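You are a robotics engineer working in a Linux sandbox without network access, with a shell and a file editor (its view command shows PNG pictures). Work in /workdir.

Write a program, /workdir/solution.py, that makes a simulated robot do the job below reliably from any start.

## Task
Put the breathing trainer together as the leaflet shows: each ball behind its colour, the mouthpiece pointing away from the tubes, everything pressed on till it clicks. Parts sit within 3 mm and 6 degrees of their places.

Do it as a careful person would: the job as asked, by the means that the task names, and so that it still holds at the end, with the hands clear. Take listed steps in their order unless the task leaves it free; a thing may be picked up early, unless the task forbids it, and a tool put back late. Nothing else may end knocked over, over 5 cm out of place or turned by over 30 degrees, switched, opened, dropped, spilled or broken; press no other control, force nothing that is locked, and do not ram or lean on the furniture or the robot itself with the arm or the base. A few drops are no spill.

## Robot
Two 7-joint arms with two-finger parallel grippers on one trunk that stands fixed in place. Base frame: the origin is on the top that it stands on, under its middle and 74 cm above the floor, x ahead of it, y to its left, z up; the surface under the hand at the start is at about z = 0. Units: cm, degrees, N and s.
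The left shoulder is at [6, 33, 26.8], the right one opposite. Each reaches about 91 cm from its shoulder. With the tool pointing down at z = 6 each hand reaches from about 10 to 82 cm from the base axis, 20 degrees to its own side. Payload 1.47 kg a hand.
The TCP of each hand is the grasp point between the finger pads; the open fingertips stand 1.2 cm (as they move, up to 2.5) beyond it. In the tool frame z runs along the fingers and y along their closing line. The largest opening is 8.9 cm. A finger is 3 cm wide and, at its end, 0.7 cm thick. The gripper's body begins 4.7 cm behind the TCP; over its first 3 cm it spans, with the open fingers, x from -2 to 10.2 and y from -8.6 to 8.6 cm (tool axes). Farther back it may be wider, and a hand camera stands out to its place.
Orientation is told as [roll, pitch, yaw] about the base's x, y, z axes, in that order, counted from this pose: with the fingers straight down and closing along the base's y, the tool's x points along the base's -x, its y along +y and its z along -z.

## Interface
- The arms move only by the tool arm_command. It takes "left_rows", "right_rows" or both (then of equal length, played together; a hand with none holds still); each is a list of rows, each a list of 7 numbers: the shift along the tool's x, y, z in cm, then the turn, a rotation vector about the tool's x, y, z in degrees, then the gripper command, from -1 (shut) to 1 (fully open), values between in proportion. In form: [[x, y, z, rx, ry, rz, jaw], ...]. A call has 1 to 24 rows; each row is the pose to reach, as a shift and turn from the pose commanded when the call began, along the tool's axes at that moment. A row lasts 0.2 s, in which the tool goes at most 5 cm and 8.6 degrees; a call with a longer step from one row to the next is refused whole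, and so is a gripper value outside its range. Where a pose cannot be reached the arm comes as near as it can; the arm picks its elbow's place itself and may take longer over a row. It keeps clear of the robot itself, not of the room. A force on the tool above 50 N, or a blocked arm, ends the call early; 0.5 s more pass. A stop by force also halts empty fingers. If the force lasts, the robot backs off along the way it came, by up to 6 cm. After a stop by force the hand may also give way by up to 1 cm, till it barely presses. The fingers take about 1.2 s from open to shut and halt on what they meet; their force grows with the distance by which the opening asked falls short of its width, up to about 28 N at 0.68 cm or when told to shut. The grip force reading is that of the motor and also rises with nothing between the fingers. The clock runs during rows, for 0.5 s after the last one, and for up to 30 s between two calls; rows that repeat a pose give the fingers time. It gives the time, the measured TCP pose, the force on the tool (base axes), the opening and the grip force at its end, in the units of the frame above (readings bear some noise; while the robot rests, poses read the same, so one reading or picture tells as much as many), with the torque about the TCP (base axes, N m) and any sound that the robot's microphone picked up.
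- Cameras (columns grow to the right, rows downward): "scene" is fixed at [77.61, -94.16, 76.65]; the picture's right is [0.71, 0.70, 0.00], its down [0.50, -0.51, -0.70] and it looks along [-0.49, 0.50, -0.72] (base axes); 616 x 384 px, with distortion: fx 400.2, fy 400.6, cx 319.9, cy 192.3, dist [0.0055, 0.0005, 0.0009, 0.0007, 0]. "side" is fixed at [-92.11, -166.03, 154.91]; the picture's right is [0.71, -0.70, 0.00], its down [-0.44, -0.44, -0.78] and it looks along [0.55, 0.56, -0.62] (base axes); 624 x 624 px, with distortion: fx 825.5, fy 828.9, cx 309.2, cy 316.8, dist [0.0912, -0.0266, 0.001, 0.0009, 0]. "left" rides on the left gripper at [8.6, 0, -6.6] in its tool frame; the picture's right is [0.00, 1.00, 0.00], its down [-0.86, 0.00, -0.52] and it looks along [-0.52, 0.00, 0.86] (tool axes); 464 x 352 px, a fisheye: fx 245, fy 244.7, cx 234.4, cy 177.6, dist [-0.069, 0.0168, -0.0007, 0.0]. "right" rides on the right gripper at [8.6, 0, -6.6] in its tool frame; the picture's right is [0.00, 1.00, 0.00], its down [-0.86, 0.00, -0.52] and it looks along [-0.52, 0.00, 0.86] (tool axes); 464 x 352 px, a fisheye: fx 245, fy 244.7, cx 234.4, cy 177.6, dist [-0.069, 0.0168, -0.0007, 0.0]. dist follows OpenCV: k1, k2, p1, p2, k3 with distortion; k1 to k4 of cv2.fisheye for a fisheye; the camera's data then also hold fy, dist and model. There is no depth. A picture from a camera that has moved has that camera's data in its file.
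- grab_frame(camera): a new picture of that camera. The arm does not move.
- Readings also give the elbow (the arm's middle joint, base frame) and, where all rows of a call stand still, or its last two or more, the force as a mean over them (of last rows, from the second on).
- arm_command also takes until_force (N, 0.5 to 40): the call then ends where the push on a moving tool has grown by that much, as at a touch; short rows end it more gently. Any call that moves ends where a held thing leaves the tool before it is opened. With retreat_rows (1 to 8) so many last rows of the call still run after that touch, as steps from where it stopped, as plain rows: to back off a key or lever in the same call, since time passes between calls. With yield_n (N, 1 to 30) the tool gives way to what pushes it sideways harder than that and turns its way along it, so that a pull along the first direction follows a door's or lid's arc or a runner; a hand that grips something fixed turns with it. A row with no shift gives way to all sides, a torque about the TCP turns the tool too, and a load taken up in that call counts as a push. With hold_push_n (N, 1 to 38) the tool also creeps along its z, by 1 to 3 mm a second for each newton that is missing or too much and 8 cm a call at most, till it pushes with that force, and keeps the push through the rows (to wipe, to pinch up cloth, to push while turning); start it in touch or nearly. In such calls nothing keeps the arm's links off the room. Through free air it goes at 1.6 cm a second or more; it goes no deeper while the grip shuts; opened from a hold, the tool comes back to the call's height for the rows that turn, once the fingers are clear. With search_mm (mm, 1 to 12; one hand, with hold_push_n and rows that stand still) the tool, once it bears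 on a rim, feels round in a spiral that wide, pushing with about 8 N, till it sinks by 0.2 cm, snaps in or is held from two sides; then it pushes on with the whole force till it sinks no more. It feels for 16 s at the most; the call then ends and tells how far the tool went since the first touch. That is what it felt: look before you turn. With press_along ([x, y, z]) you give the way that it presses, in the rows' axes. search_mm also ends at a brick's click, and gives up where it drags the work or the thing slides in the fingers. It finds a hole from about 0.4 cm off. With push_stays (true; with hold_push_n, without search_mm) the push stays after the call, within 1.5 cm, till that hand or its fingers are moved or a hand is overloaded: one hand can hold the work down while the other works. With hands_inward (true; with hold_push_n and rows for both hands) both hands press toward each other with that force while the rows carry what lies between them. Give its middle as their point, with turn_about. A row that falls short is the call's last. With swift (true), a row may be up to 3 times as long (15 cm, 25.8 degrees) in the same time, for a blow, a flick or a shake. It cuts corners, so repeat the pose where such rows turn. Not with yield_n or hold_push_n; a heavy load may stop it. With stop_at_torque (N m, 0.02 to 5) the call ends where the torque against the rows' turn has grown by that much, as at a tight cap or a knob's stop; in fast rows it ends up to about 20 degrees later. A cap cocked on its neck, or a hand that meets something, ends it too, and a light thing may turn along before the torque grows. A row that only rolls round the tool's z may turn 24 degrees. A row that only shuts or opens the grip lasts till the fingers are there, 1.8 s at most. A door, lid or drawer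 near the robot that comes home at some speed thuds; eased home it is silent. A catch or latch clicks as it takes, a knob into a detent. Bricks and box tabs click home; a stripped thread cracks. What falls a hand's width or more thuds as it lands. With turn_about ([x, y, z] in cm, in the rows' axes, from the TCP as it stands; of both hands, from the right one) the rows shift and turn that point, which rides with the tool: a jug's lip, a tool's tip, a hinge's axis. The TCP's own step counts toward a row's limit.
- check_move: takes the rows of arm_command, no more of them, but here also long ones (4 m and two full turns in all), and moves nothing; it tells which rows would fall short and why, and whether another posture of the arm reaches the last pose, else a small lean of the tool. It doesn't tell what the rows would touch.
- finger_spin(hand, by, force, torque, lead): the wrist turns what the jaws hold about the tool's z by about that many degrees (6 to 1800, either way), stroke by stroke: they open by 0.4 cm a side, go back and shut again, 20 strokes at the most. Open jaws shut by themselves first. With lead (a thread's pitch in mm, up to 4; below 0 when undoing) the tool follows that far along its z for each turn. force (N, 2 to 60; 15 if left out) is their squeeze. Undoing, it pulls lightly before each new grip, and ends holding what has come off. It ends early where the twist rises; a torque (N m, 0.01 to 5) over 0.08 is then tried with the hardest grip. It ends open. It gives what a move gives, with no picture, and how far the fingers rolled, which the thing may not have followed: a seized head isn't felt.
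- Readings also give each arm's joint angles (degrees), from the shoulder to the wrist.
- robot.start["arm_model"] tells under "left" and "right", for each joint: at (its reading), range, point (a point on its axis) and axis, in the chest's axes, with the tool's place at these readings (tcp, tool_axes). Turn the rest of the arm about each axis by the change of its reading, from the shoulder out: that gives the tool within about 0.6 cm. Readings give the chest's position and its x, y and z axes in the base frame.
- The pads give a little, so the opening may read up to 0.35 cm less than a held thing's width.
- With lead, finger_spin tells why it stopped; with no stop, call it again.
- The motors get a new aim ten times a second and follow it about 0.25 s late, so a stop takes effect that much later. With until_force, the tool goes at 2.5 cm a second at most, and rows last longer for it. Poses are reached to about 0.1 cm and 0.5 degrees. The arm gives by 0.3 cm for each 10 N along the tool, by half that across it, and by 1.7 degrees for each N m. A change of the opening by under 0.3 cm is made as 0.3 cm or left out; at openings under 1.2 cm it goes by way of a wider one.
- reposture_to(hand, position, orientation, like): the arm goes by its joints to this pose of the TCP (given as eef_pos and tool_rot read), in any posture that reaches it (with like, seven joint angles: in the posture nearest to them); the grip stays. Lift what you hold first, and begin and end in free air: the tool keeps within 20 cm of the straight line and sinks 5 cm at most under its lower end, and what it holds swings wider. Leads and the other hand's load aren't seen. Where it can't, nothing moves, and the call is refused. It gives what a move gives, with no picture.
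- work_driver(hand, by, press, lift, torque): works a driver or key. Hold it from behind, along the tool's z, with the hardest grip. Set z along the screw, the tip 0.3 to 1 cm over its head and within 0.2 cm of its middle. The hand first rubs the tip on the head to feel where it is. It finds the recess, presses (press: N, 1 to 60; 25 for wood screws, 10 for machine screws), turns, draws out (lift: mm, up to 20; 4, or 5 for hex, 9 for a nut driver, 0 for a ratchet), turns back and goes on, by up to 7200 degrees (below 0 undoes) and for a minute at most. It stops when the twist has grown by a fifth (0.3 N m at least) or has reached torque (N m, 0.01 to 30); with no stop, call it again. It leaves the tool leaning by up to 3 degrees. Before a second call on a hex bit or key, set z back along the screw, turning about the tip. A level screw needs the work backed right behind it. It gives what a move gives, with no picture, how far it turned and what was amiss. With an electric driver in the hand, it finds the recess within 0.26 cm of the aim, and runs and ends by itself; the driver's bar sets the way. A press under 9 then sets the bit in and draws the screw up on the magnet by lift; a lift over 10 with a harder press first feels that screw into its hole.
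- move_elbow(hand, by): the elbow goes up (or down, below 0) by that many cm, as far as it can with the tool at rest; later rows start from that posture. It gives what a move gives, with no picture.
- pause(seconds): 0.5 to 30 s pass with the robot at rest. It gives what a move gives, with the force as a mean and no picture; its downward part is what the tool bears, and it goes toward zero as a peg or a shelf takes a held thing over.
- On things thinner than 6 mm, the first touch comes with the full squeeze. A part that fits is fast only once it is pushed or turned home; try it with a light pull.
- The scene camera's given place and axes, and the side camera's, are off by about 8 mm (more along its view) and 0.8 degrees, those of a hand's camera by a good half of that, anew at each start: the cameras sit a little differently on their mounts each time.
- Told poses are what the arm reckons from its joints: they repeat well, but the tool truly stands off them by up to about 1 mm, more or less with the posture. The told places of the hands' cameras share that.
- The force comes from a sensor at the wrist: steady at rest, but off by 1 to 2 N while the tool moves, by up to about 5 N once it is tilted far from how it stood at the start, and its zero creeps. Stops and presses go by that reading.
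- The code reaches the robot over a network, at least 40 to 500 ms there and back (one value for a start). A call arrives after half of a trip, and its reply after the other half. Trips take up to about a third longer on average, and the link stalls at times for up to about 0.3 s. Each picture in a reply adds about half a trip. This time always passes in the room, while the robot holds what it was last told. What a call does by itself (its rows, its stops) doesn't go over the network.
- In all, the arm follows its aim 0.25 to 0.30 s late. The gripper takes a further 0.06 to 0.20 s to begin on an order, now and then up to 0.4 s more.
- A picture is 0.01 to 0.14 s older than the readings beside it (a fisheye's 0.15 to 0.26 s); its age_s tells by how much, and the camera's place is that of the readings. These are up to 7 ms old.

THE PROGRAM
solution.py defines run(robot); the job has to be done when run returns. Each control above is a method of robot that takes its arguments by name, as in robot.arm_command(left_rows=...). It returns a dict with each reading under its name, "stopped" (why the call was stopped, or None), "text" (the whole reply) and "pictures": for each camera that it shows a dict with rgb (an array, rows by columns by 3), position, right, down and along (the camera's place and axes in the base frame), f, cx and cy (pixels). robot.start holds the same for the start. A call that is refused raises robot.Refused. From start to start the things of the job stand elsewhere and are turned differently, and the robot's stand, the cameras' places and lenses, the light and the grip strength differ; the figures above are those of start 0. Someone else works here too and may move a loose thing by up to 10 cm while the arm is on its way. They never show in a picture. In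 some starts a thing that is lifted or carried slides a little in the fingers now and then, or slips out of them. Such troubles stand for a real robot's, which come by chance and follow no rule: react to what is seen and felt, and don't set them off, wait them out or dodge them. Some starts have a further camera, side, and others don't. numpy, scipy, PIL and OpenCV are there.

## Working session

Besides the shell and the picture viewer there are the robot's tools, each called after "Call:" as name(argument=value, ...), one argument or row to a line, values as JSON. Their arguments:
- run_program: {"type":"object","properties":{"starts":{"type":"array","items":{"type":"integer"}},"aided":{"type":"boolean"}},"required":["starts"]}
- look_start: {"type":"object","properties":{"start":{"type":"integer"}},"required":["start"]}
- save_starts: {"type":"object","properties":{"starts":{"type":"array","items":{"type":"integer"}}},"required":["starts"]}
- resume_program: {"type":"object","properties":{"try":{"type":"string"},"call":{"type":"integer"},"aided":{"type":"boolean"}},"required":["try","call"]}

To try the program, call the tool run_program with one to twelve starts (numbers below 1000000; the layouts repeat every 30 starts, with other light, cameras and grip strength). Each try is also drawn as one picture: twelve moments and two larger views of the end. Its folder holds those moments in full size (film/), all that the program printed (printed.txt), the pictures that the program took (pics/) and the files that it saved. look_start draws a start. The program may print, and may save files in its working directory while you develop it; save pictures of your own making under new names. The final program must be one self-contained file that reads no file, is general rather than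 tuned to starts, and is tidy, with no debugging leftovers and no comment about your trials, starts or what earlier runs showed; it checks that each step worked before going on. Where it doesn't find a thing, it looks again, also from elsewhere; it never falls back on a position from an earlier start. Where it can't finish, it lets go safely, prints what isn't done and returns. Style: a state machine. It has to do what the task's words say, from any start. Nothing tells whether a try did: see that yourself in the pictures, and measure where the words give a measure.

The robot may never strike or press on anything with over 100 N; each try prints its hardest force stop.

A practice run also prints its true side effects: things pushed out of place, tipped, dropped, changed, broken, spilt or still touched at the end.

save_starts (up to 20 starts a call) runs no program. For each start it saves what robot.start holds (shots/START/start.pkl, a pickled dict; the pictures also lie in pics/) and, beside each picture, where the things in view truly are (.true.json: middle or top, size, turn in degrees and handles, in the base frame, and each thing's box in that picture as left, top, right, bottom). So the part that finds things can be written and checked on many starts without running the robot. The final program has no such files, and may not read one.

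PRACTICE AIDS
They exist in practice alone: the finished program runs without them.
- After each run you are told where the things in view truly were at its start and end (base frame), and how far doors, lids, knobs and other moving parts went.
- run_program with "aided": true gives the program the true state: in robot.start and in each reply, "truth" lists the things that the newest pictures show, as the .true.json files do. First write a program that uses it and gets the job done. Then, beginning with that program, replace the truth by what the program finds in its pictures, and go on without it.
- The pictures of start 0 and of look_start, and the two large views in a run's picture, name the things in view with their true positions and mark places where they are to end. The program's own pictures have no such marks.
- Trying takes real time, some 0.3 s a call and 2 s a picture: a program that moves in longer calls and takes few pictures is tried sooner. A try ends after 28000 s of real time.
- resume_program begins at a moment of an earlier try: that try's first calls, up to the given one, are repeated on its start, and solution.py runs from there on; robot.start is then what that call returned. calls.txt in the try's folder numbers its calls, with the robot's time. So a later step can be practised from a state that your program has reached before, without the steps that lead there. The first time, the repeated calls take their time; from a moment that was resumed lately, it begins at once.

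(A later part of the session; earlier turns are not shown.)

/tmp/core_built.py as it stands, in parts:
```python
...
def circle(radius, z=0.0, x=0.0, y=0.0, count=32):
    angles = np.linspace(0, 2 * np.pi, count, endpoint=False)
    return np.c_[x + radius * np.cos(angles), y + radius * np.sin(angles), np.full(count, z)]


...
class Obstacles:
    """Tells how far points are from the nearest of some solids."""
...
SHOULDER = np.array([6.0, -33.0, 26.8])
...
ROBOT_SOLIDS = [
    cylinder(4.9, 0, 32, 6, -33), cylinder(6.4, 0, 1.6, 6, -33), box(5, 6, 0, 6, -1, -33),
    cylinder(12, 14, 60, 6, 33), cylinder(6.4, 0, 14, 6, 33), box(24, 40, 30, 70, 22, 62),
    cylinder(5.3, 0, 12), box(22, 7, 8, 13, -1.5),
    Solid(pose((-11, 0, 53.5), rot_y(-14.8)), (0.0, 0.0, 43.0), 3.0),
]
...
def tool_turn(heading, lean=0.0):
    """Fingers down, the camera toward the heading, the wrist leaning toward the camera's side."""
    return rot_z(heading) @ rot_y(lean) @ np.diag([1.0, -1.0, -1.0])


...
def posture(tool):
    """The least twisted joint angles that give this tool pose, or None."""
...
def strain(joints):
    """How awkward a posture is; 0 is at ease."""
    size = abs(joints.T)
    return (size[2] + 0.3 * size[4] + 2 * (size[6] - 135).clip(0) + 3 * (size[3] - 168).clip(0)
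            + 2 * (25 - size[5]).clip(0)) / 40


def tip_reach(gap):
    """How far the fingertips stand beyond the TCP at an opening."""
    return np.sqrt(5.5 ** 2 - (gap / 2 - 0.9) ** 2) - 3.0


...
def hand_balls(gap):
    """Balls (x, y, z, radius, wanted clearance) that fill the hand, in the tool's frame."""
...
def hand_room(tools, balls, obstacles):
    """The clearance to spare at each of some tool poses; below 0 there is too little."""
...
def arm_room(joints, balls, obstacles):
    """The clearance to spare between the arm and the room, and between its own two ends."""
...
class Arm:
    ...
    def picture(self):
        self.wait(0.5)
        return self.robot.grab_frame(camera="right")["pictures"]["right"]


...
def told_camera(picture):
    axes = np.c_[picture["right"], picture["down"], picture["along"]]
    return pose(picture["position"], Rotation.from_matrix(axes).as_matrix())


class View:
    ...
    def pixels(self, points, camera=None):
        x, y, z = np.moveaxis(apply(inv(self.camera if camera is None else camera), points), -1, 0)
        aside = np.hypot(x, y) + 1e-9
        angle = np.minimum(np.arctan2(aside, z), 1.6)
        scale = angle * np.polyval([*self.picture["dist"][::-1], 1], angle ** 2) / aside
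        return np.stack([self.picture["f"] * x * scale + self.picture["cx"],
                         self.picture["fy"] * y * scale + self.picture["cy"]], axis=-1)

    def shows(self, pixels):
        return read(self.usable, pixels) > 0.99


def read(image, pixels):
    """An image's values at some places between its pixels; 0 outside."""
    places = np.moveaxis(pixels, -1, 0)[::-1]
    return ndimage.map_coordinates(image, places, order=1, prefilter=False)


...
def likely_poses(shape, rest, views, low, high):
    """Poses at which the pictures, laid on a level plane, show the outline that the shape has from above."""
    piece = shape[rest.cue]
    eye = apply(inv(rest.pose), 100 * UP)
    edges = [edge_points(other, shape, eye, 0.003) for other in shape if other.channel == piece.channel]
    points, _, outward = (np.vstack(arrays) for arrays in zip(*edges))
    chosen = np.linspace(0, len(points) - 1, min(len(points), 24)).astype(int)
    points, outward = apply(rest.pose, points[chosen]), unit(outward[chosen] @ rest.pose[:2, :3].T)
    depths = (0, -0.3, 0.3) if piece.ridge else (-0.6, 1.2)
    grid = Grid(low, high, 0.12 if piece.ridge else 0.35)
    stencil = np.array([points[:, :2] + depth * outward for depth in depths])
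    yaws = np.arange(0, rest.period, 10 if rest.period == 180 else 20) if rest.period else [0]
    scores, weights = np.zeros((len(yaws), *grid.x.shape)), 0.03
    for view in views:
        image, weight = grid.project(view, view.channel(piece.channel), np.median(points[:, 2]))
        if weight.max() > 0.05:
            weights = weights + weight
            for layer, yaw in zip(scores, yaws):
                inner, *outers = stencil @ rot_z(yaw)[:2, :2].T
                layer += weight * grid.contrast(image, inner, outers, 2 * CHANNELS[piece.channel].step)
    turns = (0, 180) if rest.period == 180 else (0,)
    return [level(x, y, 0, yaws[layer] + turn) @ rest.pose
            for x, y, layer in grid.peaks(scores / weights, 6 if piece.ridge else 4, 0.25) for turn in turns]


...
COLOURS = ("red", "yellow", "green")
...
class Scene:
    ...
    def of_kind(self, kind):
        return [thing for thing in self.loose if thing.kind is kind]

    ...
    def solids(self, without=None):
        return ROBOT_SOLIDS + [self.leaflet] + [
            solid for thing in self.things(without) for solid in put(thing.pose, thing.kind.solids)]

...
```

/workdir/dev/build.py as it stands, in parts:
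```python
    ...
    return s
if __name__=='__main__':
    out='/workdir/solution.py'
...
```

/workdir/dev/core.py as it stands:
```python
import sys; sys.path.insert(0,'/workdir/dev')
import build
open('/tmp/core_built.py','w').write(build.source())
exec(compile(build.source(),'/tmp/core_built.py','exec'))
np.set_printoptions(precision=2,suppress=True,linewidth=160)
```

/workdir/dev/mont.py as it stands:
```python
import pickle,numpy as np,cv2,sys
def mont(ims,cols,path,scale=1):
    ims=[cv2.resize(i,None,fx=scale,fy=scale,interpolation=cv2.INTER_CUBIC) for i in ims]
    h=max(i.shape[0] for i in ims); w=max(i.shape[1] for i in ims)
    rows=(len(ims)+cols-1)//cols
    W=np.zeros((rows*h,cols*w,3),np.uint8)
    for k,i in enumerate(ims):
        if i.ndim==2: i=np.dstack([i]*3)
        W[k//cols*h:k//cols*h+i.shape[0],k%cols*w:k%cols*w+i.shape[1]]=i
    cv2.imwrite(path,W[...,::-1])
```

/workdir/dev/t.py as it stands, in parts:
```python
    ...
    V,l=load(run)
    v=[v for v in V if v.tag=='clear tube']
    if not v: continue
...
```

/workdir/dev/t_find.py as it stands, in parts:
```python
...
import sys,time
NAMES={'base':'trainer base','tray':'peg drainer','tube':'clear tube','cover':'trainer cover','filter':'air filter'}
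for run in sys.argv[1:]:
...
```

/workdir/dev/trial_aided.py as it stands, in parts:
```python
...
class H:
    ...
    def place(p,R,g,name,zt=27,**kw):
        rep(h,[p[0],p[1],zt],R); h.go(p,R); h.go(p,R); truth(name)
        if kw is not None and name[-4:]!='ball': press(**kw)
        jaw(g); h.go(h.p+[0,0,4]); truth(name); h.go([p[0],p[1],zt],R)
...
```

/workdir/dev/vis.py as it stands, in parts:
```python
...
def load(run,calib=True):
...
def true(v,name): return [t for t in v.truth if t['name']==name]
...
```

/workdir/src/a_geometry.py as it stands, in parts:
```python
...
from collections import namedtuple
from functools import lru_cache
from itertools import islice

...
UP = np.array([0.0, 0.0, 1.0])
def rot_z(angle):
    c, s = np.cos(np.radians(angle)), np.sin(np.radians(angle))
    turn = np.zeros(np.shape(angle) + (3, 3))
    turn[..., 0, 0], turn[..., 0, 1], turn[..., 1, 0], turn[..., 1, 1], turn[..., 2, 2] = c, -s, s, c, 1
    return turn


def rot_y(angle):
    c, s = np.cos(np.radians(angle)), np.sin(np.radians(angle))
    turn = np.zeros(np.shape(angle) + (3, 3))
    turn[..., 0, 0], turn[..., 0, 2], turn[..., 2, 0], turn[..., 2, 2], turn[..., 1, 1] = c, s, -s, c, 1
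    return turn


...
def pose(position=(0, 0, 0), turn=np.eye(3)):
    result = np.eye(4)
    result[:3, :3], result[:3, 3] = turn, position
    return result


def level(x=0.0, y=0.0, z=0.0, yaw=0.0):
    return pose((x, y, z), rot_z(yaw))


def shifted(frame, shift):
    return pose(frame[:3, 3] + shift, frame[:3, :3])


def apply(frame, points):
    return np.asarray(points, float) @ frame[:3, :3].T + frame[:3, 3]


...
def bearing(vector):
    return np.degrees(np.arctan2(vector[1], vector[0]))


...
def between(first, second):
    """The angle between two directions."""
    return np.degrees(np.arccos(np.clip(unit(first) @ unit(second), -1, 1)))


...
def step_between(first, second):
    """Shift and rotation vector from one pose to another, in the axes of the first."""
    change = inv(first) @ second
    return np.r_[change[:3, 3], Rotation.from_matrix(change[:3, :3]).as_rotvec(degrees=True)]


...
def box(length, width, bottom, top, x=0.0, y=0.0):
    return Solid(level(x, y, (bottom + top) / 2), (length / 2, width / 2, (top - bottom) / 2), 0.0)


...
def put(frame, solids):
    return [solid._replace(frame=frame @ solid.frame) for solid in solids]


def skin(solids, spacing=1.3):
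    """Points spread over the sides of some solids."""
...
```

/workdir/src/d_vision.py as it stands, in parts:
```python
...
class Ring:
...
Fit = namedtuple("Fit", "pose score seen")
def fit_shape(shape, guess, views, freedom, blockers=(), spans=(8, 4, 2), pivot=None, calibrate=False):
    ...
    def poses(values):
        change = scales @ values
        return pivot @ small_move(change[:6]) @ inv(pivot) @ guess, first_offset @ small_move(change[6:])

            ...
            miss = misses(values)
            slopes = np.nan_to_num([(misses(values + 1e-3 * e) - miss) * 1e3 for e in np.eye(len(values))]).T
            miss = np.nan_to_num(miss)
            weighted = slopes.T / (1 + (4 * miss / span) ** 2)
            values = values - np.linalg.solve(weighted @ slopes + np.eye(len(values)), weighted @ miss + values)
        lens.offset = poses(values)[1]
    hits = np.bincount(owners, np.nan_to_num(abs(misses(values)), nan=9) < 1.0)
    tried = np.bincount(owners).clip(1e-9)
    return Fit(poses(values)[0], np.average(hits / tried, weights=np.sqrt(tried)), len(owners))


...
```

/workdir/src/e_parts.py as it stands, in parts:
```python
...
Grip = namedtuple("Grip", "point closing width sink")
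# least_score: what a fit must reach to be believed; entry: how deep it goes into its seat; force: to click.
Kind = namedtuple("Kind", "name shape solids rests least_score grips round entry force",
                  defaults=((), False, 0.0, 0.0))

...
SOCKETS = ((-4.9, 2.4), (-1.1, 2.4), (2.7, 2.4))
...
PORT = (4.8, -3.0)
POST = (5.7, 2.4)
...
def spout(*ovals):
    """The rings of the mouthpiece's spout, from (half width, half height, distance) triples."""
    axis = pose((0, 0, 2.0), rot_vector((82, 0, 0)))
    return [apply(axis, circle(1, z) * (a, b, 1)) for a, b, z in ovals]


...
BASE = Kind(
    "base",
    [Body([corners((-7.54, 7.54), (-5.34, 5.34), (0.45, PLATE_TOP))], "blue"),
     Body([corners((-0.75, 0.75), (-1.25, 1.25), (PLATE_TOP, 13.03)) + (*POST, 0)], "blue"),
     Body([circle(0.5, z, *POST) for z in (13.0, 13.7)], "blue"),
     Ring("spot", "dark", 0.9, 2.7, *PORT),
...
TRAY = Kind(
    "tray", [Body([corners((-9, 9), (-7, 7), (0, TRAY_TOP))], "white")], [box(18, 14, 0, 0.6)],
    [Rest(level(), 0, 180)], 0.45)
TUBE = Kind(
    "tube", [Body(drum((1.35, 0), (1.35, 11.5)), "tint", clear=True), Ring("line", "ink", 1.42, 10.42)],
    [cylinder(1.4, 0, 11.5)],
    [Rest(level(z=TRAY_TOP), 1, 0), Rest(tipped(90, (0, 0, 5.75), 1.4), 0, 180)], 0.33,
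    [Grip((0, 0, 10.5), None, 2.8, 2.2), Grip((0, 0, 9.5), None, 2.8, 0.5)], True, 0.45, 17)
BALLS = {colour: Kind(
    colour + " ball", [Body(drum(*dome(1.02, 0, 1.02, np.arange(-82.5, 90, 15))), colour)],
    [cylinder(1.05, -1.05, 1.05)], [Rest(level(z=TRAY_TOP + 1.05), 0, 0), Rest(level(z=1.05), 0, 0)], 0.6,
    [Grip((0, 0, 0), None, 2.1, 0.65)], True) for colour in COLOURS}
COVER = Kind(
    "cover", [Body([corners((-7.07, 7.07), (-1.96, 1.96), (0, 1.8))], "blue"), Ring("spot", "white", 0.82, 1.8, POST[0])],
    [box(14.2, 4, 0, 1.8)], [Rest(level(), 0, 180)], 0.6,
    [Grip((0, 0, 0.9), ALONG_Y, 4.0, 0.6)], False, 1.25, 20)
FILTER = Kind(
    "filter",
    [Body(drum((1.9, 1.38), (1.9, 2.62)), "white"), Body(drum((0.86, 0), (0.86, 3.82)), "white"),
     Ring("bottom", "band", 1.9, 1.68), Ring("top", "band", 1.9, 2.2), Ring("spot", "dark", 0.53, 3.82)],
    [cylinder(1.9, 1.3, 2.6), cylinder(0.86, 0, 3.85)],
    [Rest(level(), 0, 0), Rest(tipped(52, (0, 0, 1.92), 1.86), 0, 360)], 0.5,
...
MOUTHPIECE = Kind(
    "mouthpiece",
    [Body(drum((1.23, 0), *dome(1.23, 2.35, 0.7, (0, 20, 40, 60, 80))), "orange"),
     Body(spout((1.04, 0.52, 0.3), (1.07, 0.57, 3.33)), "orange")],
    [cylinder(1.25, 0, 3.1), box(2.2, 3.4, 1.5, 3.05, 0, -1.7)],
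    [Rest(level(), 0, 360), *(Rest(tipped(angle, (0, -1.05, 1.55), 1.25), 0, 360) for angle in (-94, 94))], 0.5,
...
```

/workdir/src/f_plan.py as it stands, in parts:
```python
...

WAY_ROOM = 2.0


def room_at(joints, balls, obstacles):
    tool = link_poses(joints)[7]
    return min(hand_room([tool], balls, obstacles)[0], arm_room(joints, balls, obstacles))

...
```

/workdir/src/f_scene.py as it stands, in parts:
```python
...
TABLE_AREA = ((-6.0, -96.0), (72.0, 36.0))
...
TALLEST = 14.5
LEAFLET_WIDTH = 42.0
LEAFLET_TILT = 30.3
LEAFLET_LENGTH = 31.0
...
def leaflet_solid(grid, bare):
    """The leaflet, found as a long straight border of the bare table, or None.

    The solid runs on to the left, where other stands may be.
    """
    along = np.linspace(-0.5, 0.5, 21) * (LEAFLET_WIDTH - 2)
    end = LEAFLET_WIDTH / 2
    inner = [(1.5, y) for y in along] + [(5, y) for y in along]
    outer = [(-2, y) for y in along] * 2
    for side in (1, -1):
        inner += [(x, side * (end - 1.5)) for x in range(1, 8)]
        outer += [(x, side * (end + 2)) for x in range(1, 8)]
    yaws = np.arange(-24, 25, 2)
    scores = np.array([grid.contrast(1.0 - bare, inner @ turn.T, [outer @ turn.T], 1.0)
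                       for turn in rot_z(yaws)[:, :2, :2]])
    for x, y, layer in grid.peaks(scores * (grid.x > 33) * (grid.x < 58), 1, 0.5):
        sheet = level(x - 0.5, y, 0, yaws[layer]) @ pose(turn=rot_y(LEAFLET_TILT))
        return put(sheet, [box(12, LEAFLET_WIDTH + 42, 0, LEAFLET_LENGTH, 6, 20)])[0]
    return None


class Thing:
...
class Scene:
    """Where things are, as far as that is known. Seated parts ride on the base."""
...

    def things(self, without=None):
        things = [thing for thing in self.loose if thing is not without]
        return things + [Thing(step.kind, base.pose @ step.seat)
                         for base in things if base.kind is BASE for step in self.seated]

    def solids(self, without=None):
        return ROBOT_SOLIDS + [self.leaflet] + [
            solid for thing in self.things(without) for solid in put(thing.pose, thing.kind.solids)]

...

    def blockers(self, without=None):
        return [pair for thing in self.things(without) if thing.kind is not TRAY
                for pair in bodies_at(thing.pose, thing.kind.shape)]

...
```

View /workdir/pics/t.png

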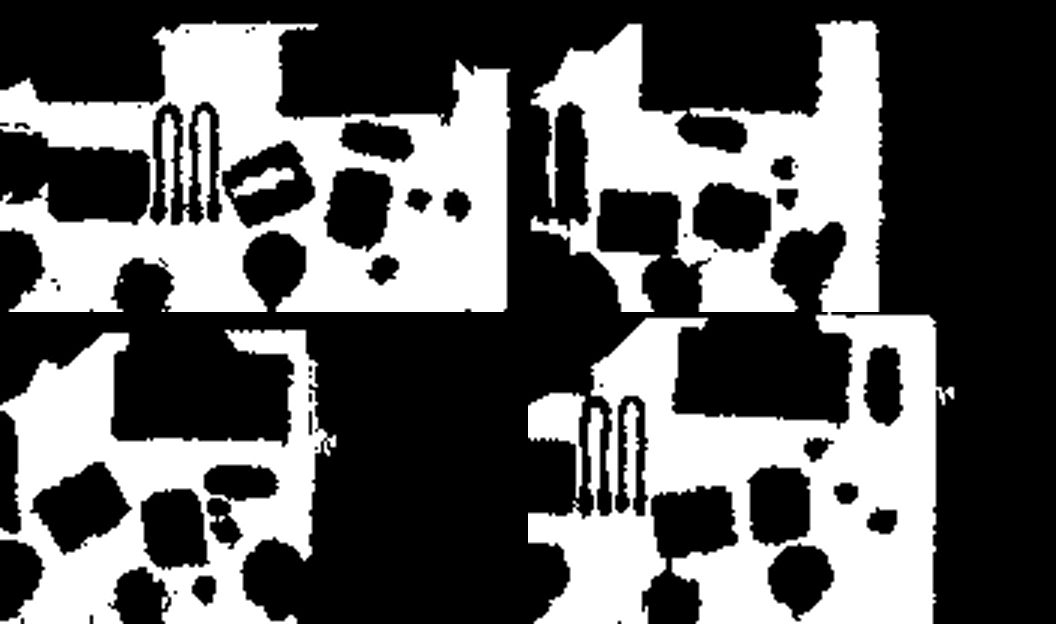

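```bash
cd /workdir && rm -f .gitignore && mv src/f_plan.py src/g_plan.py && python3 - <<'E'
p='/workdir/src/f_scene.py'; s=open(p).read()
s=s.replace('''    inner = [(1.5, y) for y in along] + [(5, y) for y in along]
    outer = [(-2, y) for y in along] * 2
''','''    inner = [(x, y) for x in (0, 1, 5) for y in along]
    outer = [(x, y) for x in (-1, -2, -2) for y in along]
''').replace("level(x - 0.5, y, 0","level(x, y, 0")
open(p,'w').write(s)

p='/workdir/src/g_plan.py'; s=open(p).read()
s+='''# A visit: the hand swings to the hover posture, goes straight down to the tool pose, and comes back up.
Visit = namedtuple("Visit", "tool hover cost")
# A route: how a thing is taken, and where it is put with that hold. The goal is its pose there.
Route = namedtuple("Route", "thing grip pick goal place cost")


def grasps(thing):
    """(cost, grip, tool pose) for each way to take a thing with a level closing line, the plainest first."""
    options, turn = [], thing.pose[:3, :3]
    for rank, grip in enumerate(thing.kind.grips):
        closing = np.cross(turn[:, 2], UP) if grip.closing is None else turn @ grip.closing
        if abs(closing[2]) > 0.2:
            continue
        headings = np.arange(0, 360, 15) if norm(closing) < 0.2 else bearing(closing) + np.array([90, -90])
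        contact = pose(apply(thing.pose, grip.point))
        for heading, lean, slide in product(headings, LEANS, SLIDES):
            from_contact = pose((slide, 0, grip.sink - tip_reach(grip.width)))
            cost = rank + abs(lean) / 25 + 1.5 * abs(slide)
            options.append((cost, grip, contact @ pose(turn=tool_turn(heading, lean)) @ from_contact))
    return sorted(options, key=lambda option: option[0])


def laden(gap, kind, hold):
    """Balls that fill the hand together with what it holds."""
    points = skin(put(hold, kind.solids))
    return np.vstack([hand_balls(gap), np.c_[points, np.zeros(len(points)), np.full(len(points), 0.2)]])


def rise_for(tool, balls, height):
    """How far a tool must rise for the hand and its load to pass over that height."""
    return max(height + 1.5 - (apply(tool, balls[:, :3])[:, 2] - balls[:, 3]).min(), 3.5)


def plan_visit(tool, gaps, kind, hold, obstacles):
    """The visit to a tool pose, or None if the hand or the arm has no room for it."""
    fingers = np.vstack([hand_balls(gap) for gap in gaps])
    if hand_room([tool], fingers, obstacles)[0] < 0:
        return None
    rise = rise_for(tool, laden(gaps[0], kind, hold), carry_height(kind))
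    room = hand_room([shifted(tool, UP * z) for z in np.linspace(0, rise, 9)], fingers, obstacles).min()
    if room < 0:
        return None
    postures = [posture(shifted(tool, UP * z)) for z in (-1, rise / 2, rise)]
    if any(joints is None for joints in postures) or abs(np.diff(postures, axis=0)).max() > 45:
        return None
    room = min(room, *(arm_room(joints, fingers, obstacles) for joints in postures))
    if room < 0:
        return None
    return Visit(tool, postures[-1], strain(np.array(postures)).max() + 2 * max(1 - room, 0) ** 2)


def carry_height(kind):
    return 3.5 if kind.name == BASE.name else TALLEST


def pick_gaps(grip):
    return grip.width, grip.width + OPENING


def release_gaps(grip):
    return grip.width, grip.width + RELEASE


def plan_place(kind, grip, hold, goal, obstacles):
    """The best visit that brings a held part to a goal, or None."""
    visits = []
    for spin in range(0, 360, 15) if kind.round else (0,):
        tool = goal @ level(yaw=spin) @ inv(hold)
        visit = plan_visit(tool, release_gaps(grip), kind, hold, obstacles)
        if visit:
            visits.append(visit._replace(cost=visit.cost + (between(tool[:3, 2], -UP) / 30) ** 2))
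    return min(visits, key=lambda visit: visit.cost, default=None)


def plan_route(thing, goal, obstacles, failed=()):
    """The best way to bring a thing to a goal in one hold, or None. Picks like the failed ones come last."""
    kind, best, places = thing.kind, None, {}
    for cost, grip, tool in grasps(thing):
        if best and cost >= best.cost:
            break
        hold = inv(tool) @ thing.pose
        likeness = (grip.width, *hold[:3, 2 if kind.round else 0:].round(1).flat)
        if likeness in places and places[likeness] is None:
            continue
        pick = plan_visit(tool, pick_gaps(grip), kind, hold, obstacles)
        if pick and likeness not in places:
            places[likeness] = plan_place(kind, grip, hold, goal, obstacles)
        if pick and places[likeness]:
            cost += pick.cost + places[likeness].cost + 3 * sum(norm(step_between(tool, other)) < 25 for other in failed)
            if not best or cost < best.cost:
                best = Route(thing, grip, pick, goal, places[likeness], cost)
    return best


def can_take(thing, obstacles):
    """Whether the hand can get at a thing in its plainest grip."""
    return any(plan_visit(tool, pick_gaps(grip), thing.kind, inv(tool) @ thing.pose, obstacles)
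               for _, grip, tool in grasps(thing) if grip is thing.kind.grips[0])


def free_poses(scene, thing, upright):
    """Poses on bare table where a thing could stand, the handiest first."""
    grid, clearance = scene.grid, scene.clearance(thing)
    outline = skin(put(upright, thing.kind.solids))
    outline = np.unique(outline[outline[:, 2] < 3.5, :2].round(), axis=0)
    spots = grid.points()[::4, ::4, :2][clearance[::4, ::4] > 3]
    options = []
    for yaw in range(0, 360, 30):
        cells = (spots[:, None] + outline @ rot_z(yaw)[:2, :2].T - TABLE_AREA[0]) / grid.cell
        room = read(clearance, cells[..., ::-1]).min(axis=1)
        costs = (abs(norm(spots - SHOULDER[:2], axis=1) - 30) / 8 + norm(spots - thing.pose[:2, 3], axis=1) / 15
                 + (5 - room).clip(0) / 1.5)
        options += [(cost, *spot, yaw) for cost, spot in zip(costs[room > 1], spots[room > 1])]
    return [level(x, y, 0, yaw) @ upright for _, x, y, yaw in sorted(options)]


'''
s=s.replace('WAY_ROOM = 2.0\n','''WAY_ROOM = 2.0
LEANS = (0, 11, -11, 22, -22, 35, -35, 48, -48, -60)
SLIDES = (0, 0.4, -0.4, 0.8, -0.8)
OPENING = 1.6
RELEASE = 1.0
''')
open(p,'w').write(s)
p='/workdir/src/a_geometry.py'; s=open(p).read()
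s=s.replace("from functools import lru_cache\nfrom itertools import islice","from enum import Enum, auto\nfrom functools import lru_cache\nfrom itertools import islice, permutations, product")
open(p,'w').write(s)
p='/workdir/src/e_parts.py'; s=open(p).read()
s=s.rstrip()+'''

# A step of the leaflet: a part's pose in the base's frame, and how far above that it is let go.
Step = namedtuple("Step", "name kind seat drop", defaults=(0.0,))


def leaflet_steps(colours):
    """The steps in their order, given the colours of the dots in front of the sockets."""
    return [
        *(Step(f"tube behind the {colour} dot", TUBE, level(*socket, 1.65)) for colour, socket in zip(colours, SOCKETS)),
        *(Step(f"{colour} ball", BALLS[colour], level(*socket, 2.7), 11.5) for colour, socket in zip(colours, SOCKETS)),
        Step("cover", COVER, level(0, POST[1], 12.5)),
        Step("filter", FILTER, level(*PORT, 1.55)),
        Step("mouthpiece", MOUTHPIECE, level(*PORT, 4.4))]


'''
open(p,'w').write(s)
E
cat > dev/truthscene.py <<'E'
from core import *
import json,glob
def truth_of(s):
    T={}
    for f in glob.glob(f'/workdir/shots/{s}/pics/*.true.json'):
        d=json.load(open(f)); d=d if isinstance(d,list) else d.get('things',d)
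        for t in d:
            if 'size' in t: T[(t['name'],round(t['centre'][0]),round(t['centre'][1]))]=t
    return list(T.values())
def true_thing(t):
    n=t['name']; c=np.array(t['centre'],float); y=t.get('yaw',0)
    if n=='trainer base': return Thing(BASE,level(c[0],c[1],c[2]-6.85,y))
    if n=='peg drainer': return Thing(TRAY,level(c[0],c[1],0,y))
    if n=='clear tube': return Thing(TUBE,level(c[0],c[1],c[2]-5.75))
    if 'ball' in n: return Thing(BALLS[n.split()[0]],level(*c))
    if n=='trainer cover': return Thing(COVER,level(c[0],c[1],c[2]-.9,y))
    if n=='air filter': return Thing(FILTER,level(c[0],c[1],c[2]-1.92))
    if n=='mouthpiece':
        if t['tilt']>45: return Thing(MOUTHPIECE,level(c[0],c[1],0,y+171)@MOUTHPIECE.rests[1].pose)
        return Thing(MOUTHPIECE,level(*c,y)@pose((0,1.05,-1.55)))
def scene_of(s):
    sc=Scene(); T=truth_of(s); sc.leaflet=None
    for t in T:
        th=true_thing(t)
        if th: sc.loose.append(th)
        if t['name']=='leaflet':
            sheet=level(*t['centre'][:2],0,t['yaw']+90)@level(-10.3)@pose(turn=rot_y(LEAFLET_TILT))
            sc.leaflet=put(sheet,[box(12,LEAFLET_WIDTH+42,0,LEAFLET_LENGTH,6,20)])[0]
    return sc
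E
grep -c leaflet dump.txt; python3 - <<'E'
import sys; sys.path.insert(0,'/workdir/dev')
from truthscene import *
for s in range(30):
    T=truth_of(s); l=[t for t in T if t['name']=='leaflet']
    print(s,l[0]['centre'] if l else None,end='; ')
E
ls shots/0/pics; python3 -c "
import json;print(str(json.load(open('/workdir/shots/0/pics/000_scene.true.json')))[:900])"
```

```text
12
0 None; 1 None; 2 [49.9, -15.1, 13.3]; 3 [56.5, -45.4, 13.3]; 4 None; 5 [54.6, -15.5, 13.3]; 6 None; 7 [59.3, -19.4, 13.3]; 8 None; 9 [53.0, -25.3, 13.3]; 10 None; 11 None; 12 None; 13 None; 14 None; 15 [53.8, -17.3, 13.3]; 16 None; 17 None; 18 [53.8, -13.4, 13.3]; 19 [58.8, -38.5, 13.3]; 20 None; 21 [59.4, -49.7, 13.3]; 22 [52.1, -32.4, 13.3]; 23 None; 24 [56.0, -23.2, 13.3]; 25 None; 26 None; 27 None; 28 [56.8, -26.7, 13.3]; 29 None; 000_left.json
000_left.png
000_left.true.json
000_right.json
000_right.png
000_right.true.json
000_scene.json
000_scene.png
000_scene.true.json
000_side.json
000_side.png
000_side.true.json
{'time_s': 0.0, 'things': [{'name': 'trainer base', 'centre': [25.7, -48.5, 6.9], 'size': [15.2, 10.8, 13.7], 'yaw': -41.0, 'tilt': 0, 'foot_top_z': [0.0, 13.7], 'box': [277, 179, 323, 228]}, {'name': 'red ball', 'centre': [23.8, -30.8, 1.7], 'size': [2.1, 2.1, 2.1], 'yaw': 169.0, 'tilt': 0, 'foot_top_z': [0.6, 2.7], 'box': [337, 159, 345, 166]}, {'name': 'yellow ball', 'centre': [26.1, -19.0, 1.7], 'size': [2.1, 2.1, 2.1], 'yaw': 169.0, 'tilt': 0, 'foot_top_z': [0.6, 2.7], 'box': [371, 143, 378, 150]}, {'name': 'green ball', 'centre': [26.1, -26.5, 1.7], 'size': [2.1, 2.1, 2.1], 'yaw': -137.0, 'tilt': 0, 'foot_top_z': [0.6, 2.7], 'box': [353, 155, 361, 163]}, {'name': 'clear tube', 'centre': [34.0, -20.6, 6.4], 'size': [2.8, 2.8, 11.5], 'yaw': 169.0, 'tilt': 0, 'foot_top_z':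 [0.6, 12.1], 'box': [388, 129, 404, 168]}, {'name': 'clear tube', 'centre': [32.8, -26.4, 6.4], 'size': [2.8, 2.8
```

```bash
cd /workdir/dev && cat > t_plan.py <<'E'
from truthscene import *
import time
from multiprocessing import Pool
def desc(v): 
    z=v.tool[:3,2]; return '%d/%.1f'%(between(z,-UP),v.cost)
def one(s):
    sc=scene_of(s)
    if sc.leaflet is None:
        cov=sc.of_kind(COVER)[0].pose[:2,3]
        sheet=level(46,-48,0,0)@pose(turn=rot_y(LEAFLET_TILT)); sc.leaflet=put(sheet,[box(12,LEAFLET_WIDTH+42,0,LEAFLET_LENGTH,6,20)])[0]
    base=sc.of_kind(BASE)[0]; out=[]; t0=time.time()
    for st in leaflet_steps(COLOURS):
        th=sc.of_kind(st.kind)[0]
        r=plan_route(th,shifted(base.pose@st.seat,UP*st.drop),Obstacles(sc.solids(th)))
        out.append(st.kind.name[:3]+(' g%d '%[g is r.grip for g in st.kind.grips].index(True)+desc(r.pick)+'>'+desc(r.place) if r else ' NONE'))
        sc.loose.remove(th); sc.seated.append(st)
    return '%d %.0fs '%(s,time.time()-t0)+' | '.join(o for o in out if 'NONE' in o or 'mou' in o or 'fil' in o or ' 0/' not in o)
if __name__=='__main__':
    for l in Pool(8).map(one,range(30)): print(l)
E
nproc; OMP_NUM_THREADS=1 OPENBLAS_NUM_THREADS=1 python3 t_plan.py
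```

```text
2
0 61s tub g0 11/0.1>11/0.2 | red g0 22/0.2>22/2.4 | gre g0 11/0.2>11/1.4 | fil g0 22/0.3>22/1.8 | mou g1 35/0.1>59/8.2
1 79s tub g0 22/0.0>22/0.8 | tub g0 11/0.1>11/0.4 | red g0 11/0.2>11/1.6 | fil g0 22/0.2>22/1.5 | mou g0 0/0.1>0/1.7
2 47s fil g0 22/0.5>22/1.9 | mou NONE
3 52s tub g0 11/0.1>11/0.4 | red g0 11/1.9>11/1.4 | fil g0 22/0.4>22/1.7 | mou g0 0/0.3>0/1.4
4 59s tub g0 11/0.0>11/0.2 | tub g0 11/0.1>11/0.4 | tub g0 11/0.2>11/0.7 | red NONE | yel g0 11/0.6>11/1.4 | gre g0 22/0.5>22/2.5 | fil g0 22/0.1>22/1.5 | mou g0 0/0.2>0/1.3
5 49s tub g0 11/0.1>11/0.7 | tub g0 11/0.4>11/0.4 | red NONE | fil g0 22/0.2>22/1.5 | mou NONE
6 62s tub g0 11/0.3>11/0.6 | red g0 22/4.5>22/2.6 | yel g0 11/0.1>11/1.5 | gre g0 22/0.2>22/2.5 | cov NONE | fil g0 22/0.1>22/1.5 | mou g0 0/0.1>0/1.3
7 44s fil g0 22/0.5>22/1.9 | mou NONE
8 54s tub g0 11/0.1>11/0.3 | red g0 11/2.0>11/1.4 | fil g0 22/0.3>22/1.7 | mou g1 35/1.0>59/5.8
9 124s tub g0 22/0.3>22/0.7 | tub g1 22/0.1>22/1.5 | tub g0 22/0.0>22/2.6 | red g0 22/1.8>22/2.3 | yel g0 11/2.0>11/1.7 | gre g0 11/2.2>11/1.9 | cov g0 11/0.8>11/2.2 | fil g0 22/0.2>22/1.4 | mou g0 11/0.6>11/1.4
10 65s red g0 22/0.6>22/2.4 | yel g0 11/0.3>11/1.5 | gre g0 22/0.2>22/2.6 | fil g0 22/0.5>22/1.9 | mou g0 11/0.4>11/1.5
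11 59s tub g0 11/0.0>11/0.3 | tub g0 11/0.1>11/0.2 | tub g0 11/0.0>11/0.7 | red g0 22/1.2>22/2.0 | yel g0 22/0.2>22/2.4 | gre g0 22/0.6>22/2.0 | fil g0 22/0.1>22/1.6 | mou NONE
12 81s tub g0 11/0.0>11/0.2 | tub g0 11/0.1>11/0.2 | red g0 11/0.6>11/1.4 | yel g0 22/0.2>22/2.5 | gre g0 22/0.4>22/2.5 | fil g0 22/0.1>22/1.6 | mou g0 0/0.1>0/1.4
13 74s red g0 22/0.4>22/2.6 | yel g0 11/0.6>11/1.5 | gre g0 11/0.5>11/1.4 | fil g0 22/0.1>22/1.6 | mou NONE
14 75s red g0 22/0.1>22/2.5 | gre g0 11/0.1>11/1.5 | fil g0 22/0.2>22/1.7 | mou g1 35/0.2>59/7.6
15 74s tub g0 11/0.1>11/0.5 | tub g0 11/0.1>11/1.2 | red NONE | fil g0 22/0.3>22/1.4 | mou NONE
16 95s tub g0 11/0.0>11/0.7 | red g0 22/0.6>22/2.4 | yel g0 11/0.1>11/1.4 | gre g0 22/0.0>22/2.5 | cov NONE | fil g0 22/0.2>22/1.7 | mou g0 0/0.5>0/1.4
17 89s tub g0 11/0.1>11/0.2 | red g0 11/0.8>11/1.4 | yel g0 22/0.8>22/2.4 | gre g0 22/0.2>22/2.6 | fil g0 22/0.1>22/1.8 | mou g0 11/0.2>11/1.5
18 59s red g0 22/2.1>22/2.3 | fil g0 22/0.1>22/2.1 | mou g0 0/1.8>0/1.7
19 99s tub g0 11/0.0>11/0.9 | red g0 22/0.4>22/2.5 | yel g0 11/0.1>11/1.4 | gre g0 11/0.4>11/1.5 | fil NONE | mou NONE
20 97s red g0 22/0.4>22/2.5 | yel g0 11/0.5>11/1.4 | gre g0 22/0.3>22/2.5 | fil g0 22/0.3>22/2.3 | mou g0 0/0.4>0/1.9
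21 115s tub g0 11/0.4>11/1.2 | red g0 22/0.6>22/2.4 | gre g0 11/0.5>11/1.5 | fil g0 22/0.2>22/1.6 | mou NONE
22 33s yel NONE | gre NONE | fil NONE | mou NONE
23 78s tub g0 11/0.2>11/0.2 | tub g0 11/0.3>11/0.3 | red g0 22/0.5>22/2.6 | yel g0 22/1.8>22/2.6 | gre g0 22/3.4>22/2.7 | fil g0 22/0.2>22/2.9 | mou NONE
24 93s tub g0 11/0.1>11/1.1 | tub g0 11/0.1>11/0.5 | yel g0 11/2.0>11/1.4 | fil g0 22/0.3>22/1.7 | mou NONE
25 89s red g0 11/0.2>11/1.4 | gre g0 11/0.2>11/1.5 | fil NONE | mou g0 0/0.2>0/4.0
26 82s red g0 11/1.4>11/1.4 | yel g0 11/0.3>11/1.4 | gre g0 22/0.1>22/2.5 | fil NONE | mou g1 35/1.2>59/6.9
27 82s tub g0 11/0.1>11/0.2 | red g0 11/0.6>11/1.4 | yel g0 22/0.5>22/2.4 | gre g0 22/0.2>22/2.5 | fil g0 22/0.1>22/1.6 | mou g0 0/0.4>0/1.4
28 59s red g0 22/0.3>22/2.5 | yel g0 11/0.1>11/1.4 | gre g0 11/0.2>11/1.5 | fil g0 22/0.1>22/1.5 | mou g0 0/0.2>0/1.4
29 66s tub g0 11/0.0>11/0.4 | tub g0 11/0.0>11/1.1 | red g0 22/0.4>22/2.4 | yel g0 11/0.1>11/1.4 | gre g0 11/0.5>11/1.6 | fil g0 22/0.1>22/1.4 | mou g1 35/1.7>59/6.1
```

```bash
cd /workdir && python3 - <<'E'
p='/workdir/src/g_plan.py'; s=open(p).read()
a=s.index('# A visit:')
s=s[:a]+'''# A visit: the hand swings to the hover posture, goes straight down to the tool pose, and comes back up.
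# part is the pose of the part that is taken or left there.
Visit = namedtuple("Visit", "tool part hover cost")
Route = namedtuple("Route", "kind grip pick place cost")


def grasps(kind, frame):
    """(cost, grip, tool pose) for each way to take a part with a level closing line, the plainest first."""
    options = []
    for rank, grip in enumerate(kind.grips):
        closing = np.cross(frame[:3, 2], UP) if grip.closing is None else frame[:3, :3] @ grip.closing
        if abs(closing[2]) > 0.2:
            continue
        headings = np.arange(0, 360, 15) if norm(closing) < 0.2 else bearing(closing) + np.array([90, -90])
        contact = apply(frame, grip.point)
        for heading, lean, slide in product(headings, LEANS, SLIDES):
            tool = pose(contact, tool_turn(heading, lean)) @ pose((slide, 0, grip.sink - tip_reach(grip.width)))
            options.append((rank + abs(lean) / 25 + 1.5 * abs(slide), grip, tool))
    return sorted(options, key=lambda option: option[0])


def laden(gap, kind, hold):
    """Balls that fill the hand together with what it holds."""
    points = skin(put(hold, kind.solids))
    return np.vstack([hand_balls(gap), np.c_[points, np.zeros(len(points)), np.full(len(points), 0.2)]])


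def rise_for(tool, balls, height):
    """How far a tool must rise for the hand and its load to pass over that height."""
    return height + 1.5 - (apply(tool, balls[:, :3])[:, 2] - balls[:, 3]).min()


def carry_height(kind):
    return 3.5 if kind.name == BASE.name else TALLEST


def plan_visit(tool, kind, frame, grip, opening, obstacles):
    """The visit to a tool pose, or None if the hand or the arm has no room for it."""
    fingers = np.vstack([hand_balls(grip.width), hand_balls(grip.width + opening)])
    if hand_room([tool], fingers, obstacles)[0] < 0:
        return None
    rise = max(rise_for(tool, laden(grip.width, kind, inv(tool) @ frame), carry_height(kind)),
               rise_for(tool, fingers, TALLEST), 3.5)
    postures = [posture(shifted(tool, UP * z)) for z in (-0.5, rise / 2, rise)]
    if any(joints is None for joints in postures) or abs(np.diff(postures, axis=0)).max() > 45:
        return None
    room = min(hand_room([shifted(tool, UP * z) for z in np.linspace(0, rise, 9)], fingers, obstacles).min(),
               *(arm_room(joints, fingers, obstacles) for joints in postures))
    if room < 0:
        return None
    return Visit(tool, frame, postures[-1], strain(np.array(postures)).max() + 2 * max(1 - room, 0) ** 2)


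def like_poses(kind, goal, hold):
    """The poses in which a held part fills the same place as at the goal."""
    spins = range(0, 360, 15)
    if kind.form == "ball":
        return [pose(goal[:3, 3], tool_turn(spin, lean) @ hold[:3, :3]) for spin in spins for lean in LEANS[:3]]
    return [goal @ level(yaw=spin) for spin in spins] if kind.form == "round" else [goal]


def plan_place(kind, grip, hold, goal, obstacles):
    """The best visit that brings a held part to a goal, or None."""
    visits = (plan_visit(frame @ inv(hold), kind, frame, grip, RELEASE, obstacles)
              for frame in like_poses(kind, goal, hold))
    visits = [visit._replace(cost=visit.cost + (between(visit.tool[:3, 2], -UP) / 30) ** 2) for visit in visits if visit]
    return min(visits, key=lambda visit: visit.cost, default=None)


def plan_route(kind, frame, goal, obstacles, failed=()):
    """The best way to bring a part to a goal in one hold, or None. Picks like the failed ones are shunned."""
    best, places = None, {}
    for cost, grip, tool in grasps(kind, frame):
        if best and cost + min(place.cost for place in places.values() if place) >= best.cost:
            break
        hold = inv(tool) @ frame
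        first_column = {"ball": 3, "round": 2}.get(kind.form, 0)
        likeness = (grip.width, *hold[:3, first_column:].round(1).flat)
        pick = places.get(likeness, True) and plan_visit(tool, kind, frame, grip, OPENING, obstacles)
        if pick and likeness not in places:
            places[likeness] = plan_place(kind, grip, hold, goal, obstacles)
        if pick and places[likeness]:
            cost += pick.cost + places[likeness].cost
            cost += 3 * sum(norm(step_between(tool, other)) < 25 for other in failed)
            if not best or cost < best.cost:
                best = Route(kind, grip, pick, places[likeness], cost)
    return best


def can_grip(kind, frame, opening, obstacles):
    return any(plan_visit(tool, kind, frame, grip, opening, obstacles) for _, grip, tool in grasps(kind, frame))


def free_poses(scene, kind, near, without=None):
    """Upright poses on bare table for a part, the handiest first."""
    grid, clearance = scene.grid, scene.clearance(without)
    outline = skin(kind.solids)
    upright = level(z=-outline[:, 2].min())
    outline = np.unique(outline[:, :2].round(), axis=0)
    spots = grid.points()[::4, ::4, :2][clearance[::4, ::4] > 3]
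    handiness = abs(norm(spots - SHOULDER[:2], axis=1) - 30) / 8 + norm(spots - near[:2], axis=1) / 15
    options = []
    for yaw in (0,) if kind.form else range(0, 360, 30):
        cells = (spots[:, None] + outline @ rot_z(yaw)[:2, :2].T - TABLE_AREA[0]) / grid.cell
        room = read(clearance, cells[..., ::-1]).min(axis=1)
        costs = handiness + (5 - room).clip(0) / 1.5
        options += [(cost, *spot, yaw) for cost, spot in zip(costs[room > 1], spots[room > 1])]
    return [level(x, y, 0, yaw) @ upright for _, x, y, yaw in sorted(options)]


def plan_regrasp(scene, thing, goal, failed):
    """The route to a spot where a part stands so that a new hold can bring it to the goal, or None."""
    kind, obstacles = thing.kind, Obstacles(scene.solids(thing))

    def options():
        for spot in free_poses(scene, kind, thing.centre, thing)[:150]:
            route = plan_route(kind, thing.pose, spot, obstacles, failed)
            onward = route and plan_route(kind, spot, goal, obstacles)
            if onward:
                yield route._replace(cost=route.cost + onward.cost)

    if can_grip(kind, thing.pose, OPENING, obstacles):
        return min(islice(options(), 8), key=lambda route: route.cost, default=None)
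    return None


def assembly(steps):
    """The base and the parts of some steps, as one part."""
    solids = BASE.solids + [solid for step in steps for solid in put(step.seat, step.kind.solids)]
    covered = [step for step in steps if step.kind is COVER]
    grips = [grip._replace(point=apply(step.seat, grip.point)) for step in covered for grip in COVER.grips]
    return BASE._replace(solids=solids, grips=grips or BASE.grips)


def is_roomy(scene, frame, steps, margin=0.0):
    """Whether the hand has room for all steps that are left, with the base at this pose."""
    fixed = [solid._replace(radius=solid.radius + margin) for solid in ROBOT_SOLIDS + [scene.leaflet]]
    return all(can_grip(step.kind._replace(grips=step.kind.grips[:1]), frame @ step.release, RELEASE,
                        Obstacles(fixed + put(frame, assembly(steps[:number]).solids)))
               for number, step in reversed(list(enumerate(steps))) if number >= len(scene.seated))


def plan_base_move(scene, base, thing, steps, failed):
    """The route that brings the base to where the rest of the job, and the next part, can be got at."""
    kind, others = assembly(scene.seated), scene.solids(base)
    bystanders = scene.solids(base, thing)
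    for spot in free_poses(scene, kind, base.centre, base)[:200]:
        route = plan_route(kind, base.pose, spot, Obstacles(others), failed)
        if route and is_roomy(scene, spot, steps, 1.5) and can_grip(
                thing.kind, thing.pose, OPENING, Obstacles(bystanders + put(spot, kind.solids))):
            return route
    return None


'''
open(p,'w').write(s)

p='/workdir/src/e_parts.py'; s=open(p).read()
s=s.replace('''# least_score: what a fit must reach to be believed; entry: how deep it goes into its seat; force: to click.
Kind = namedtuple("Kind", "name shape solids rests least_score grips round entry force",
                  defaults=((), False, 0.0, 0.0))''','''# least_score: what a fit must reach to be believed; form: "round", "ball" or None;
# entry: how deep the part goes into its seat; force: what it takes to make it click.
Kind = namedtuple("Kind", "name shape solids rests least_score grips form entry force",
                  defaults=((), None, 0.0, 0.0))''')
s=s.replace('0.65)], True)','0.65)], "ball")').replace('], True, ','], "round", ').replace('], False, ','], None, ')
s=s.replace('''# A step of the leaflet: a part's pose in the base's frame, and how far above that it is let go.
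Step = namedtuple("Step", "name kind seat drop", defaults=(0.0,))
''','''
class Step:
    """A step of the leaflet: a part's seat in the base's frame, and the pose at which it is let go."""

    def __init__(self, name, kind, seat, drop=0.0):
        self.name, self.kind, self.seat, self.release = name, kind, seat, shifted(seat, UP * drop)
''')
open(p,'w').write(s)

p='/workdir/src/f_scene.py'; s=open(p).read()
s=s.replace('''    def things(self, without=None):
        things = [thing for thing in self.loose if thing is not without]''','''    def things(self, *without):
        things = [thing for thing in self.loose if thing not in without]''')
s=s.replace("def solids(self, without=None)","def solids(self, *without)").replace("def blockers(self, without=None)","def blockers(self, *without)").replace("self.things(without)","self.things(*without)")
open(p,'w').write(s)

p='/workdir/src/d_vision.py'; s=open(p).read()
s=s.replace('''    return Fit(poses(values)[0], np.average(hits / tried, weights=np.sqrt(tried)), len(owners))''',
'''    score = np.exp(np.average(np.log(0.15 + hits / tried), weights=np.sqrt(tried))) - 0.15
    return Fit(poses(values)[0], score, len(owners))''')
open(p,'w').write(s)
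E
cat > dev/t_plan.py <<'E'
from truthscene import *
import time,sys
from multiprocessing import Pool
def desc(v): 
    z=v.tool[:3,2]; return '%d/%.1f'%(between(z,-UP),v.cost)
def one(s):
    sc=scene_of(s)
    if sc.leaflet is None:
        sheet=level(47,-45,0,0)@pose(turn=rot_y(LEAFLET_TILT)); sc.leaflet=put(sheet,[box(12,LEAFLET_WIDTH+42,0,LEAFLET_LENGTH,6,20)])[0]
    ys=[t.pose[1,3] for t in sc.loose]; g=sc.grid; sc.bare=(g.y>min(ys)-6)&(g.y<max(ys)+8)&(g.x<46)
    base=sc.of_kind(BASE)[0]; out=[]; t0=time.time(); steps=leaflet_steps(COLOURS)
    for st in steps:
        th=sc.of_kind(st.kind)[0]
        for k in range(4):
            r=None; goal=base.pose@st.release
            if not is_roomy(sc,base.pose,steps): r=plan_base_move(sc,base,th,steps,()); out.append('cramped')
            if not r:
                r=plan_route(th.kind,th.pose,goal,Obstacles(sc.solids(th)))
                if r:
                    if r.cost>5: out.append(st.kind.name[:3]+' '+desc(r.pick)+'>'+desc(r.place))
                    break
                r=plan_regrasp(sc,th,goal,()) or plan_base_move(sc,base,th,steps,())
            if not r: out.append(st.kind.name[:3]+' NONE'); break
            t=base if r.kind.name=='base' else th
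            out.append('move %s (%.0f,%.0f,%.0f)>(%.0f,%.0f,%.0f) '%(r.kind.name[:3],*t.pose[:2,3],bearing(t.pose[:3,1])-90,*r.place.part[:2,3],bearing(r.place.part[:3,0]))+desc(r.pick)+'>'+desc(r.place)); t.pose=r.place.part
        sc.loose.remove(th); sc.seated.append(st)
    return '%d %.0fs '%(s,time.time()-t0)+' | '.join(out)
if __name__=='__main__':
    for l in Pool(2).imap(one,[int(a) for a in sys.argv[1:]] or range(30)): print(l,flush=True)
E
cd dev; export OMP_NUM_THREADS=1 OPENBLAS_NUM_THREADS=1; timeout 560 python3 t_plan.py
```

```text
0 3s mou 11/0.1>83/10.7
1 4s 
2 65s move bas (17,-8,12)>(18,-6,150) 0/0.0>0/0.0 | move bas (18,-6,-210)>(18,-6,150) 0/0.0>0/0.0 | move bas (18,-6,-210)>(18,-6,150) 0/0.0>0/0.0 | move bas (18,-6,-210)>(18,-6,150) 0/0.0>0/0.0
3 6s 
4 5s 
5 89s red NONE | move bas (17,-16,76)>(27,-12,0) 0/0.4>0/0.0 | move bas (27,-12,0)>(27,-12,0) 0/0.0>0/0.0 | move bas (27,-12,0)>(27,-12,0) 0/0.0>0/0.0 | move bas (27,-12,0)>(27,-12,0) 0/0.0>0/0.0
6 5s 
7 48s move bas (30,-4,-181)>(33,-12,120) 0/0.0>0/0.0 | move bas (33,-12,-240)>(33,-12,120) 0/0.0>0/0.0 | move bas (33,-12,-240)>(33,-12,120) 0/0.0>0/0.0 | move bas (33,-12,-240)>(33,-12,120) 0/0.0>0/0.0
8 5s mou 11/0.4>83/10.7
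9 4s red 22/1.8>11/1.8
10 3s 
11 6s move mou (25,-74,-153)>(21,-60,-60) 60/1.3>34/1.5
12 3s 
13 55s move bas (32,-49,-231)>(30,-51,0) 0/0.0>0/0.6 | move bas (30,-51,0)>(30,-51,0) 0/0.1>0/0.1 | move bas (30,-51,0)>(30,-51,0) 0/0.1>0/0.1 | move bas (30,-51,0)>(30,-51,0) 0/0.1>0/0.1
14 3s mou 35/0.2>59/7.5
15 100s red NONE | move mou (15,-40,-39)>(36,-36,-30) 35/0.1>35/2.1
16 31s cov NONE
17 9s 
18 11s red 22/2.1>0/1.0
19 5s cramped | move bas (24,-40,-149)>(24,-39,90) 35/0.2>35/2.1 | mou 11/1.4>83/11.9
20 6s 
21 116s move bas (31,-38,-265)>(36,-36,90) 0/0.0>0/0.0 | move bas (36,-36,90)>(36,-36,90) 0/0.0>0/0.0 | move bas (36,-36,90)>(36,-36,90) 0/0.0>0/0.0 | move bas (36,-36,90)>(36,-36,90) 0/0.0>0/0.0
```

```bash
cd /workdir/dev && cat > t.py <<'E'
from vis import *
import json
ims=[]
def wire(im,proj,solids):
    for s in solids:
        P=skin([s],2.0); u=proj(P)
        for p in u: cv2.circle(im,tuple(int(x) for x in p),1,(255,0,0),-1)
for run,ks in (('011_start62',(0,1,2)),('011_start35',(0,1,2,3,4,5))):
    V,l=load(run)
    for k in ks:
        v=V[k]; c=v.pixels(np.array([0,0,6.]))
        if not v.shows(c[None])[0]: continue
        im=cv2.resize((v.picture['rgb']/l.cast*1.3).clip(0,255).astype(np.uint8),None,fx=3,fy=3,interpolation=cv2.INTER_CUBIC)
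        wire(im,lambda P:v.pixels(P)*3+1,ROBOT_SOLIDS[6:8])
        x,y=(c*3).astype(int); x=np.clip(x-200,0,im.shape[1]-400); y=np.clip(y-200,0,im.shape[0]-400); ims.append(im[y:y+400,x:x+400])
for s,cam in ((22,'scene'),(5,'scene'),(15,'scene'),(22,'side'),(2,'scene'),(7,'scene')):
    try: j=json.load(open(f'/workdir/shots/{s}/pics/000_{cam}.json'))
    except: continue
    im=cv2.imread(f'/workdir/shots/{s}/pics/000_{cam}.png')[...,::-1]; sc=4; im=cv2.resize(im,None,fx=sc,fy=sc,interpolation=cv2.INTER_CUBIC)
    C=inv(told_camera(j))
    def proj(P):
        q=apply(C,P); return (q[...,:2]/q[...,2:]*j['f']+[j['cx'],j['cy']])*sc+1.5
    wire(im,proj,ROBOT_SOLIDS[6:8]); x,y=proj(np.array([2,0,8.])).astype(int); x=np.clip(x-200,0,im.shape[1]-400); y=np.clip(y-200,0,im.shape[0]-400); ims.append(im[y:y+400,x:x+400])
mont(ims,4,'/workdir/pics/t.png')
E
python3 t.py
```

```text
(no output)
```

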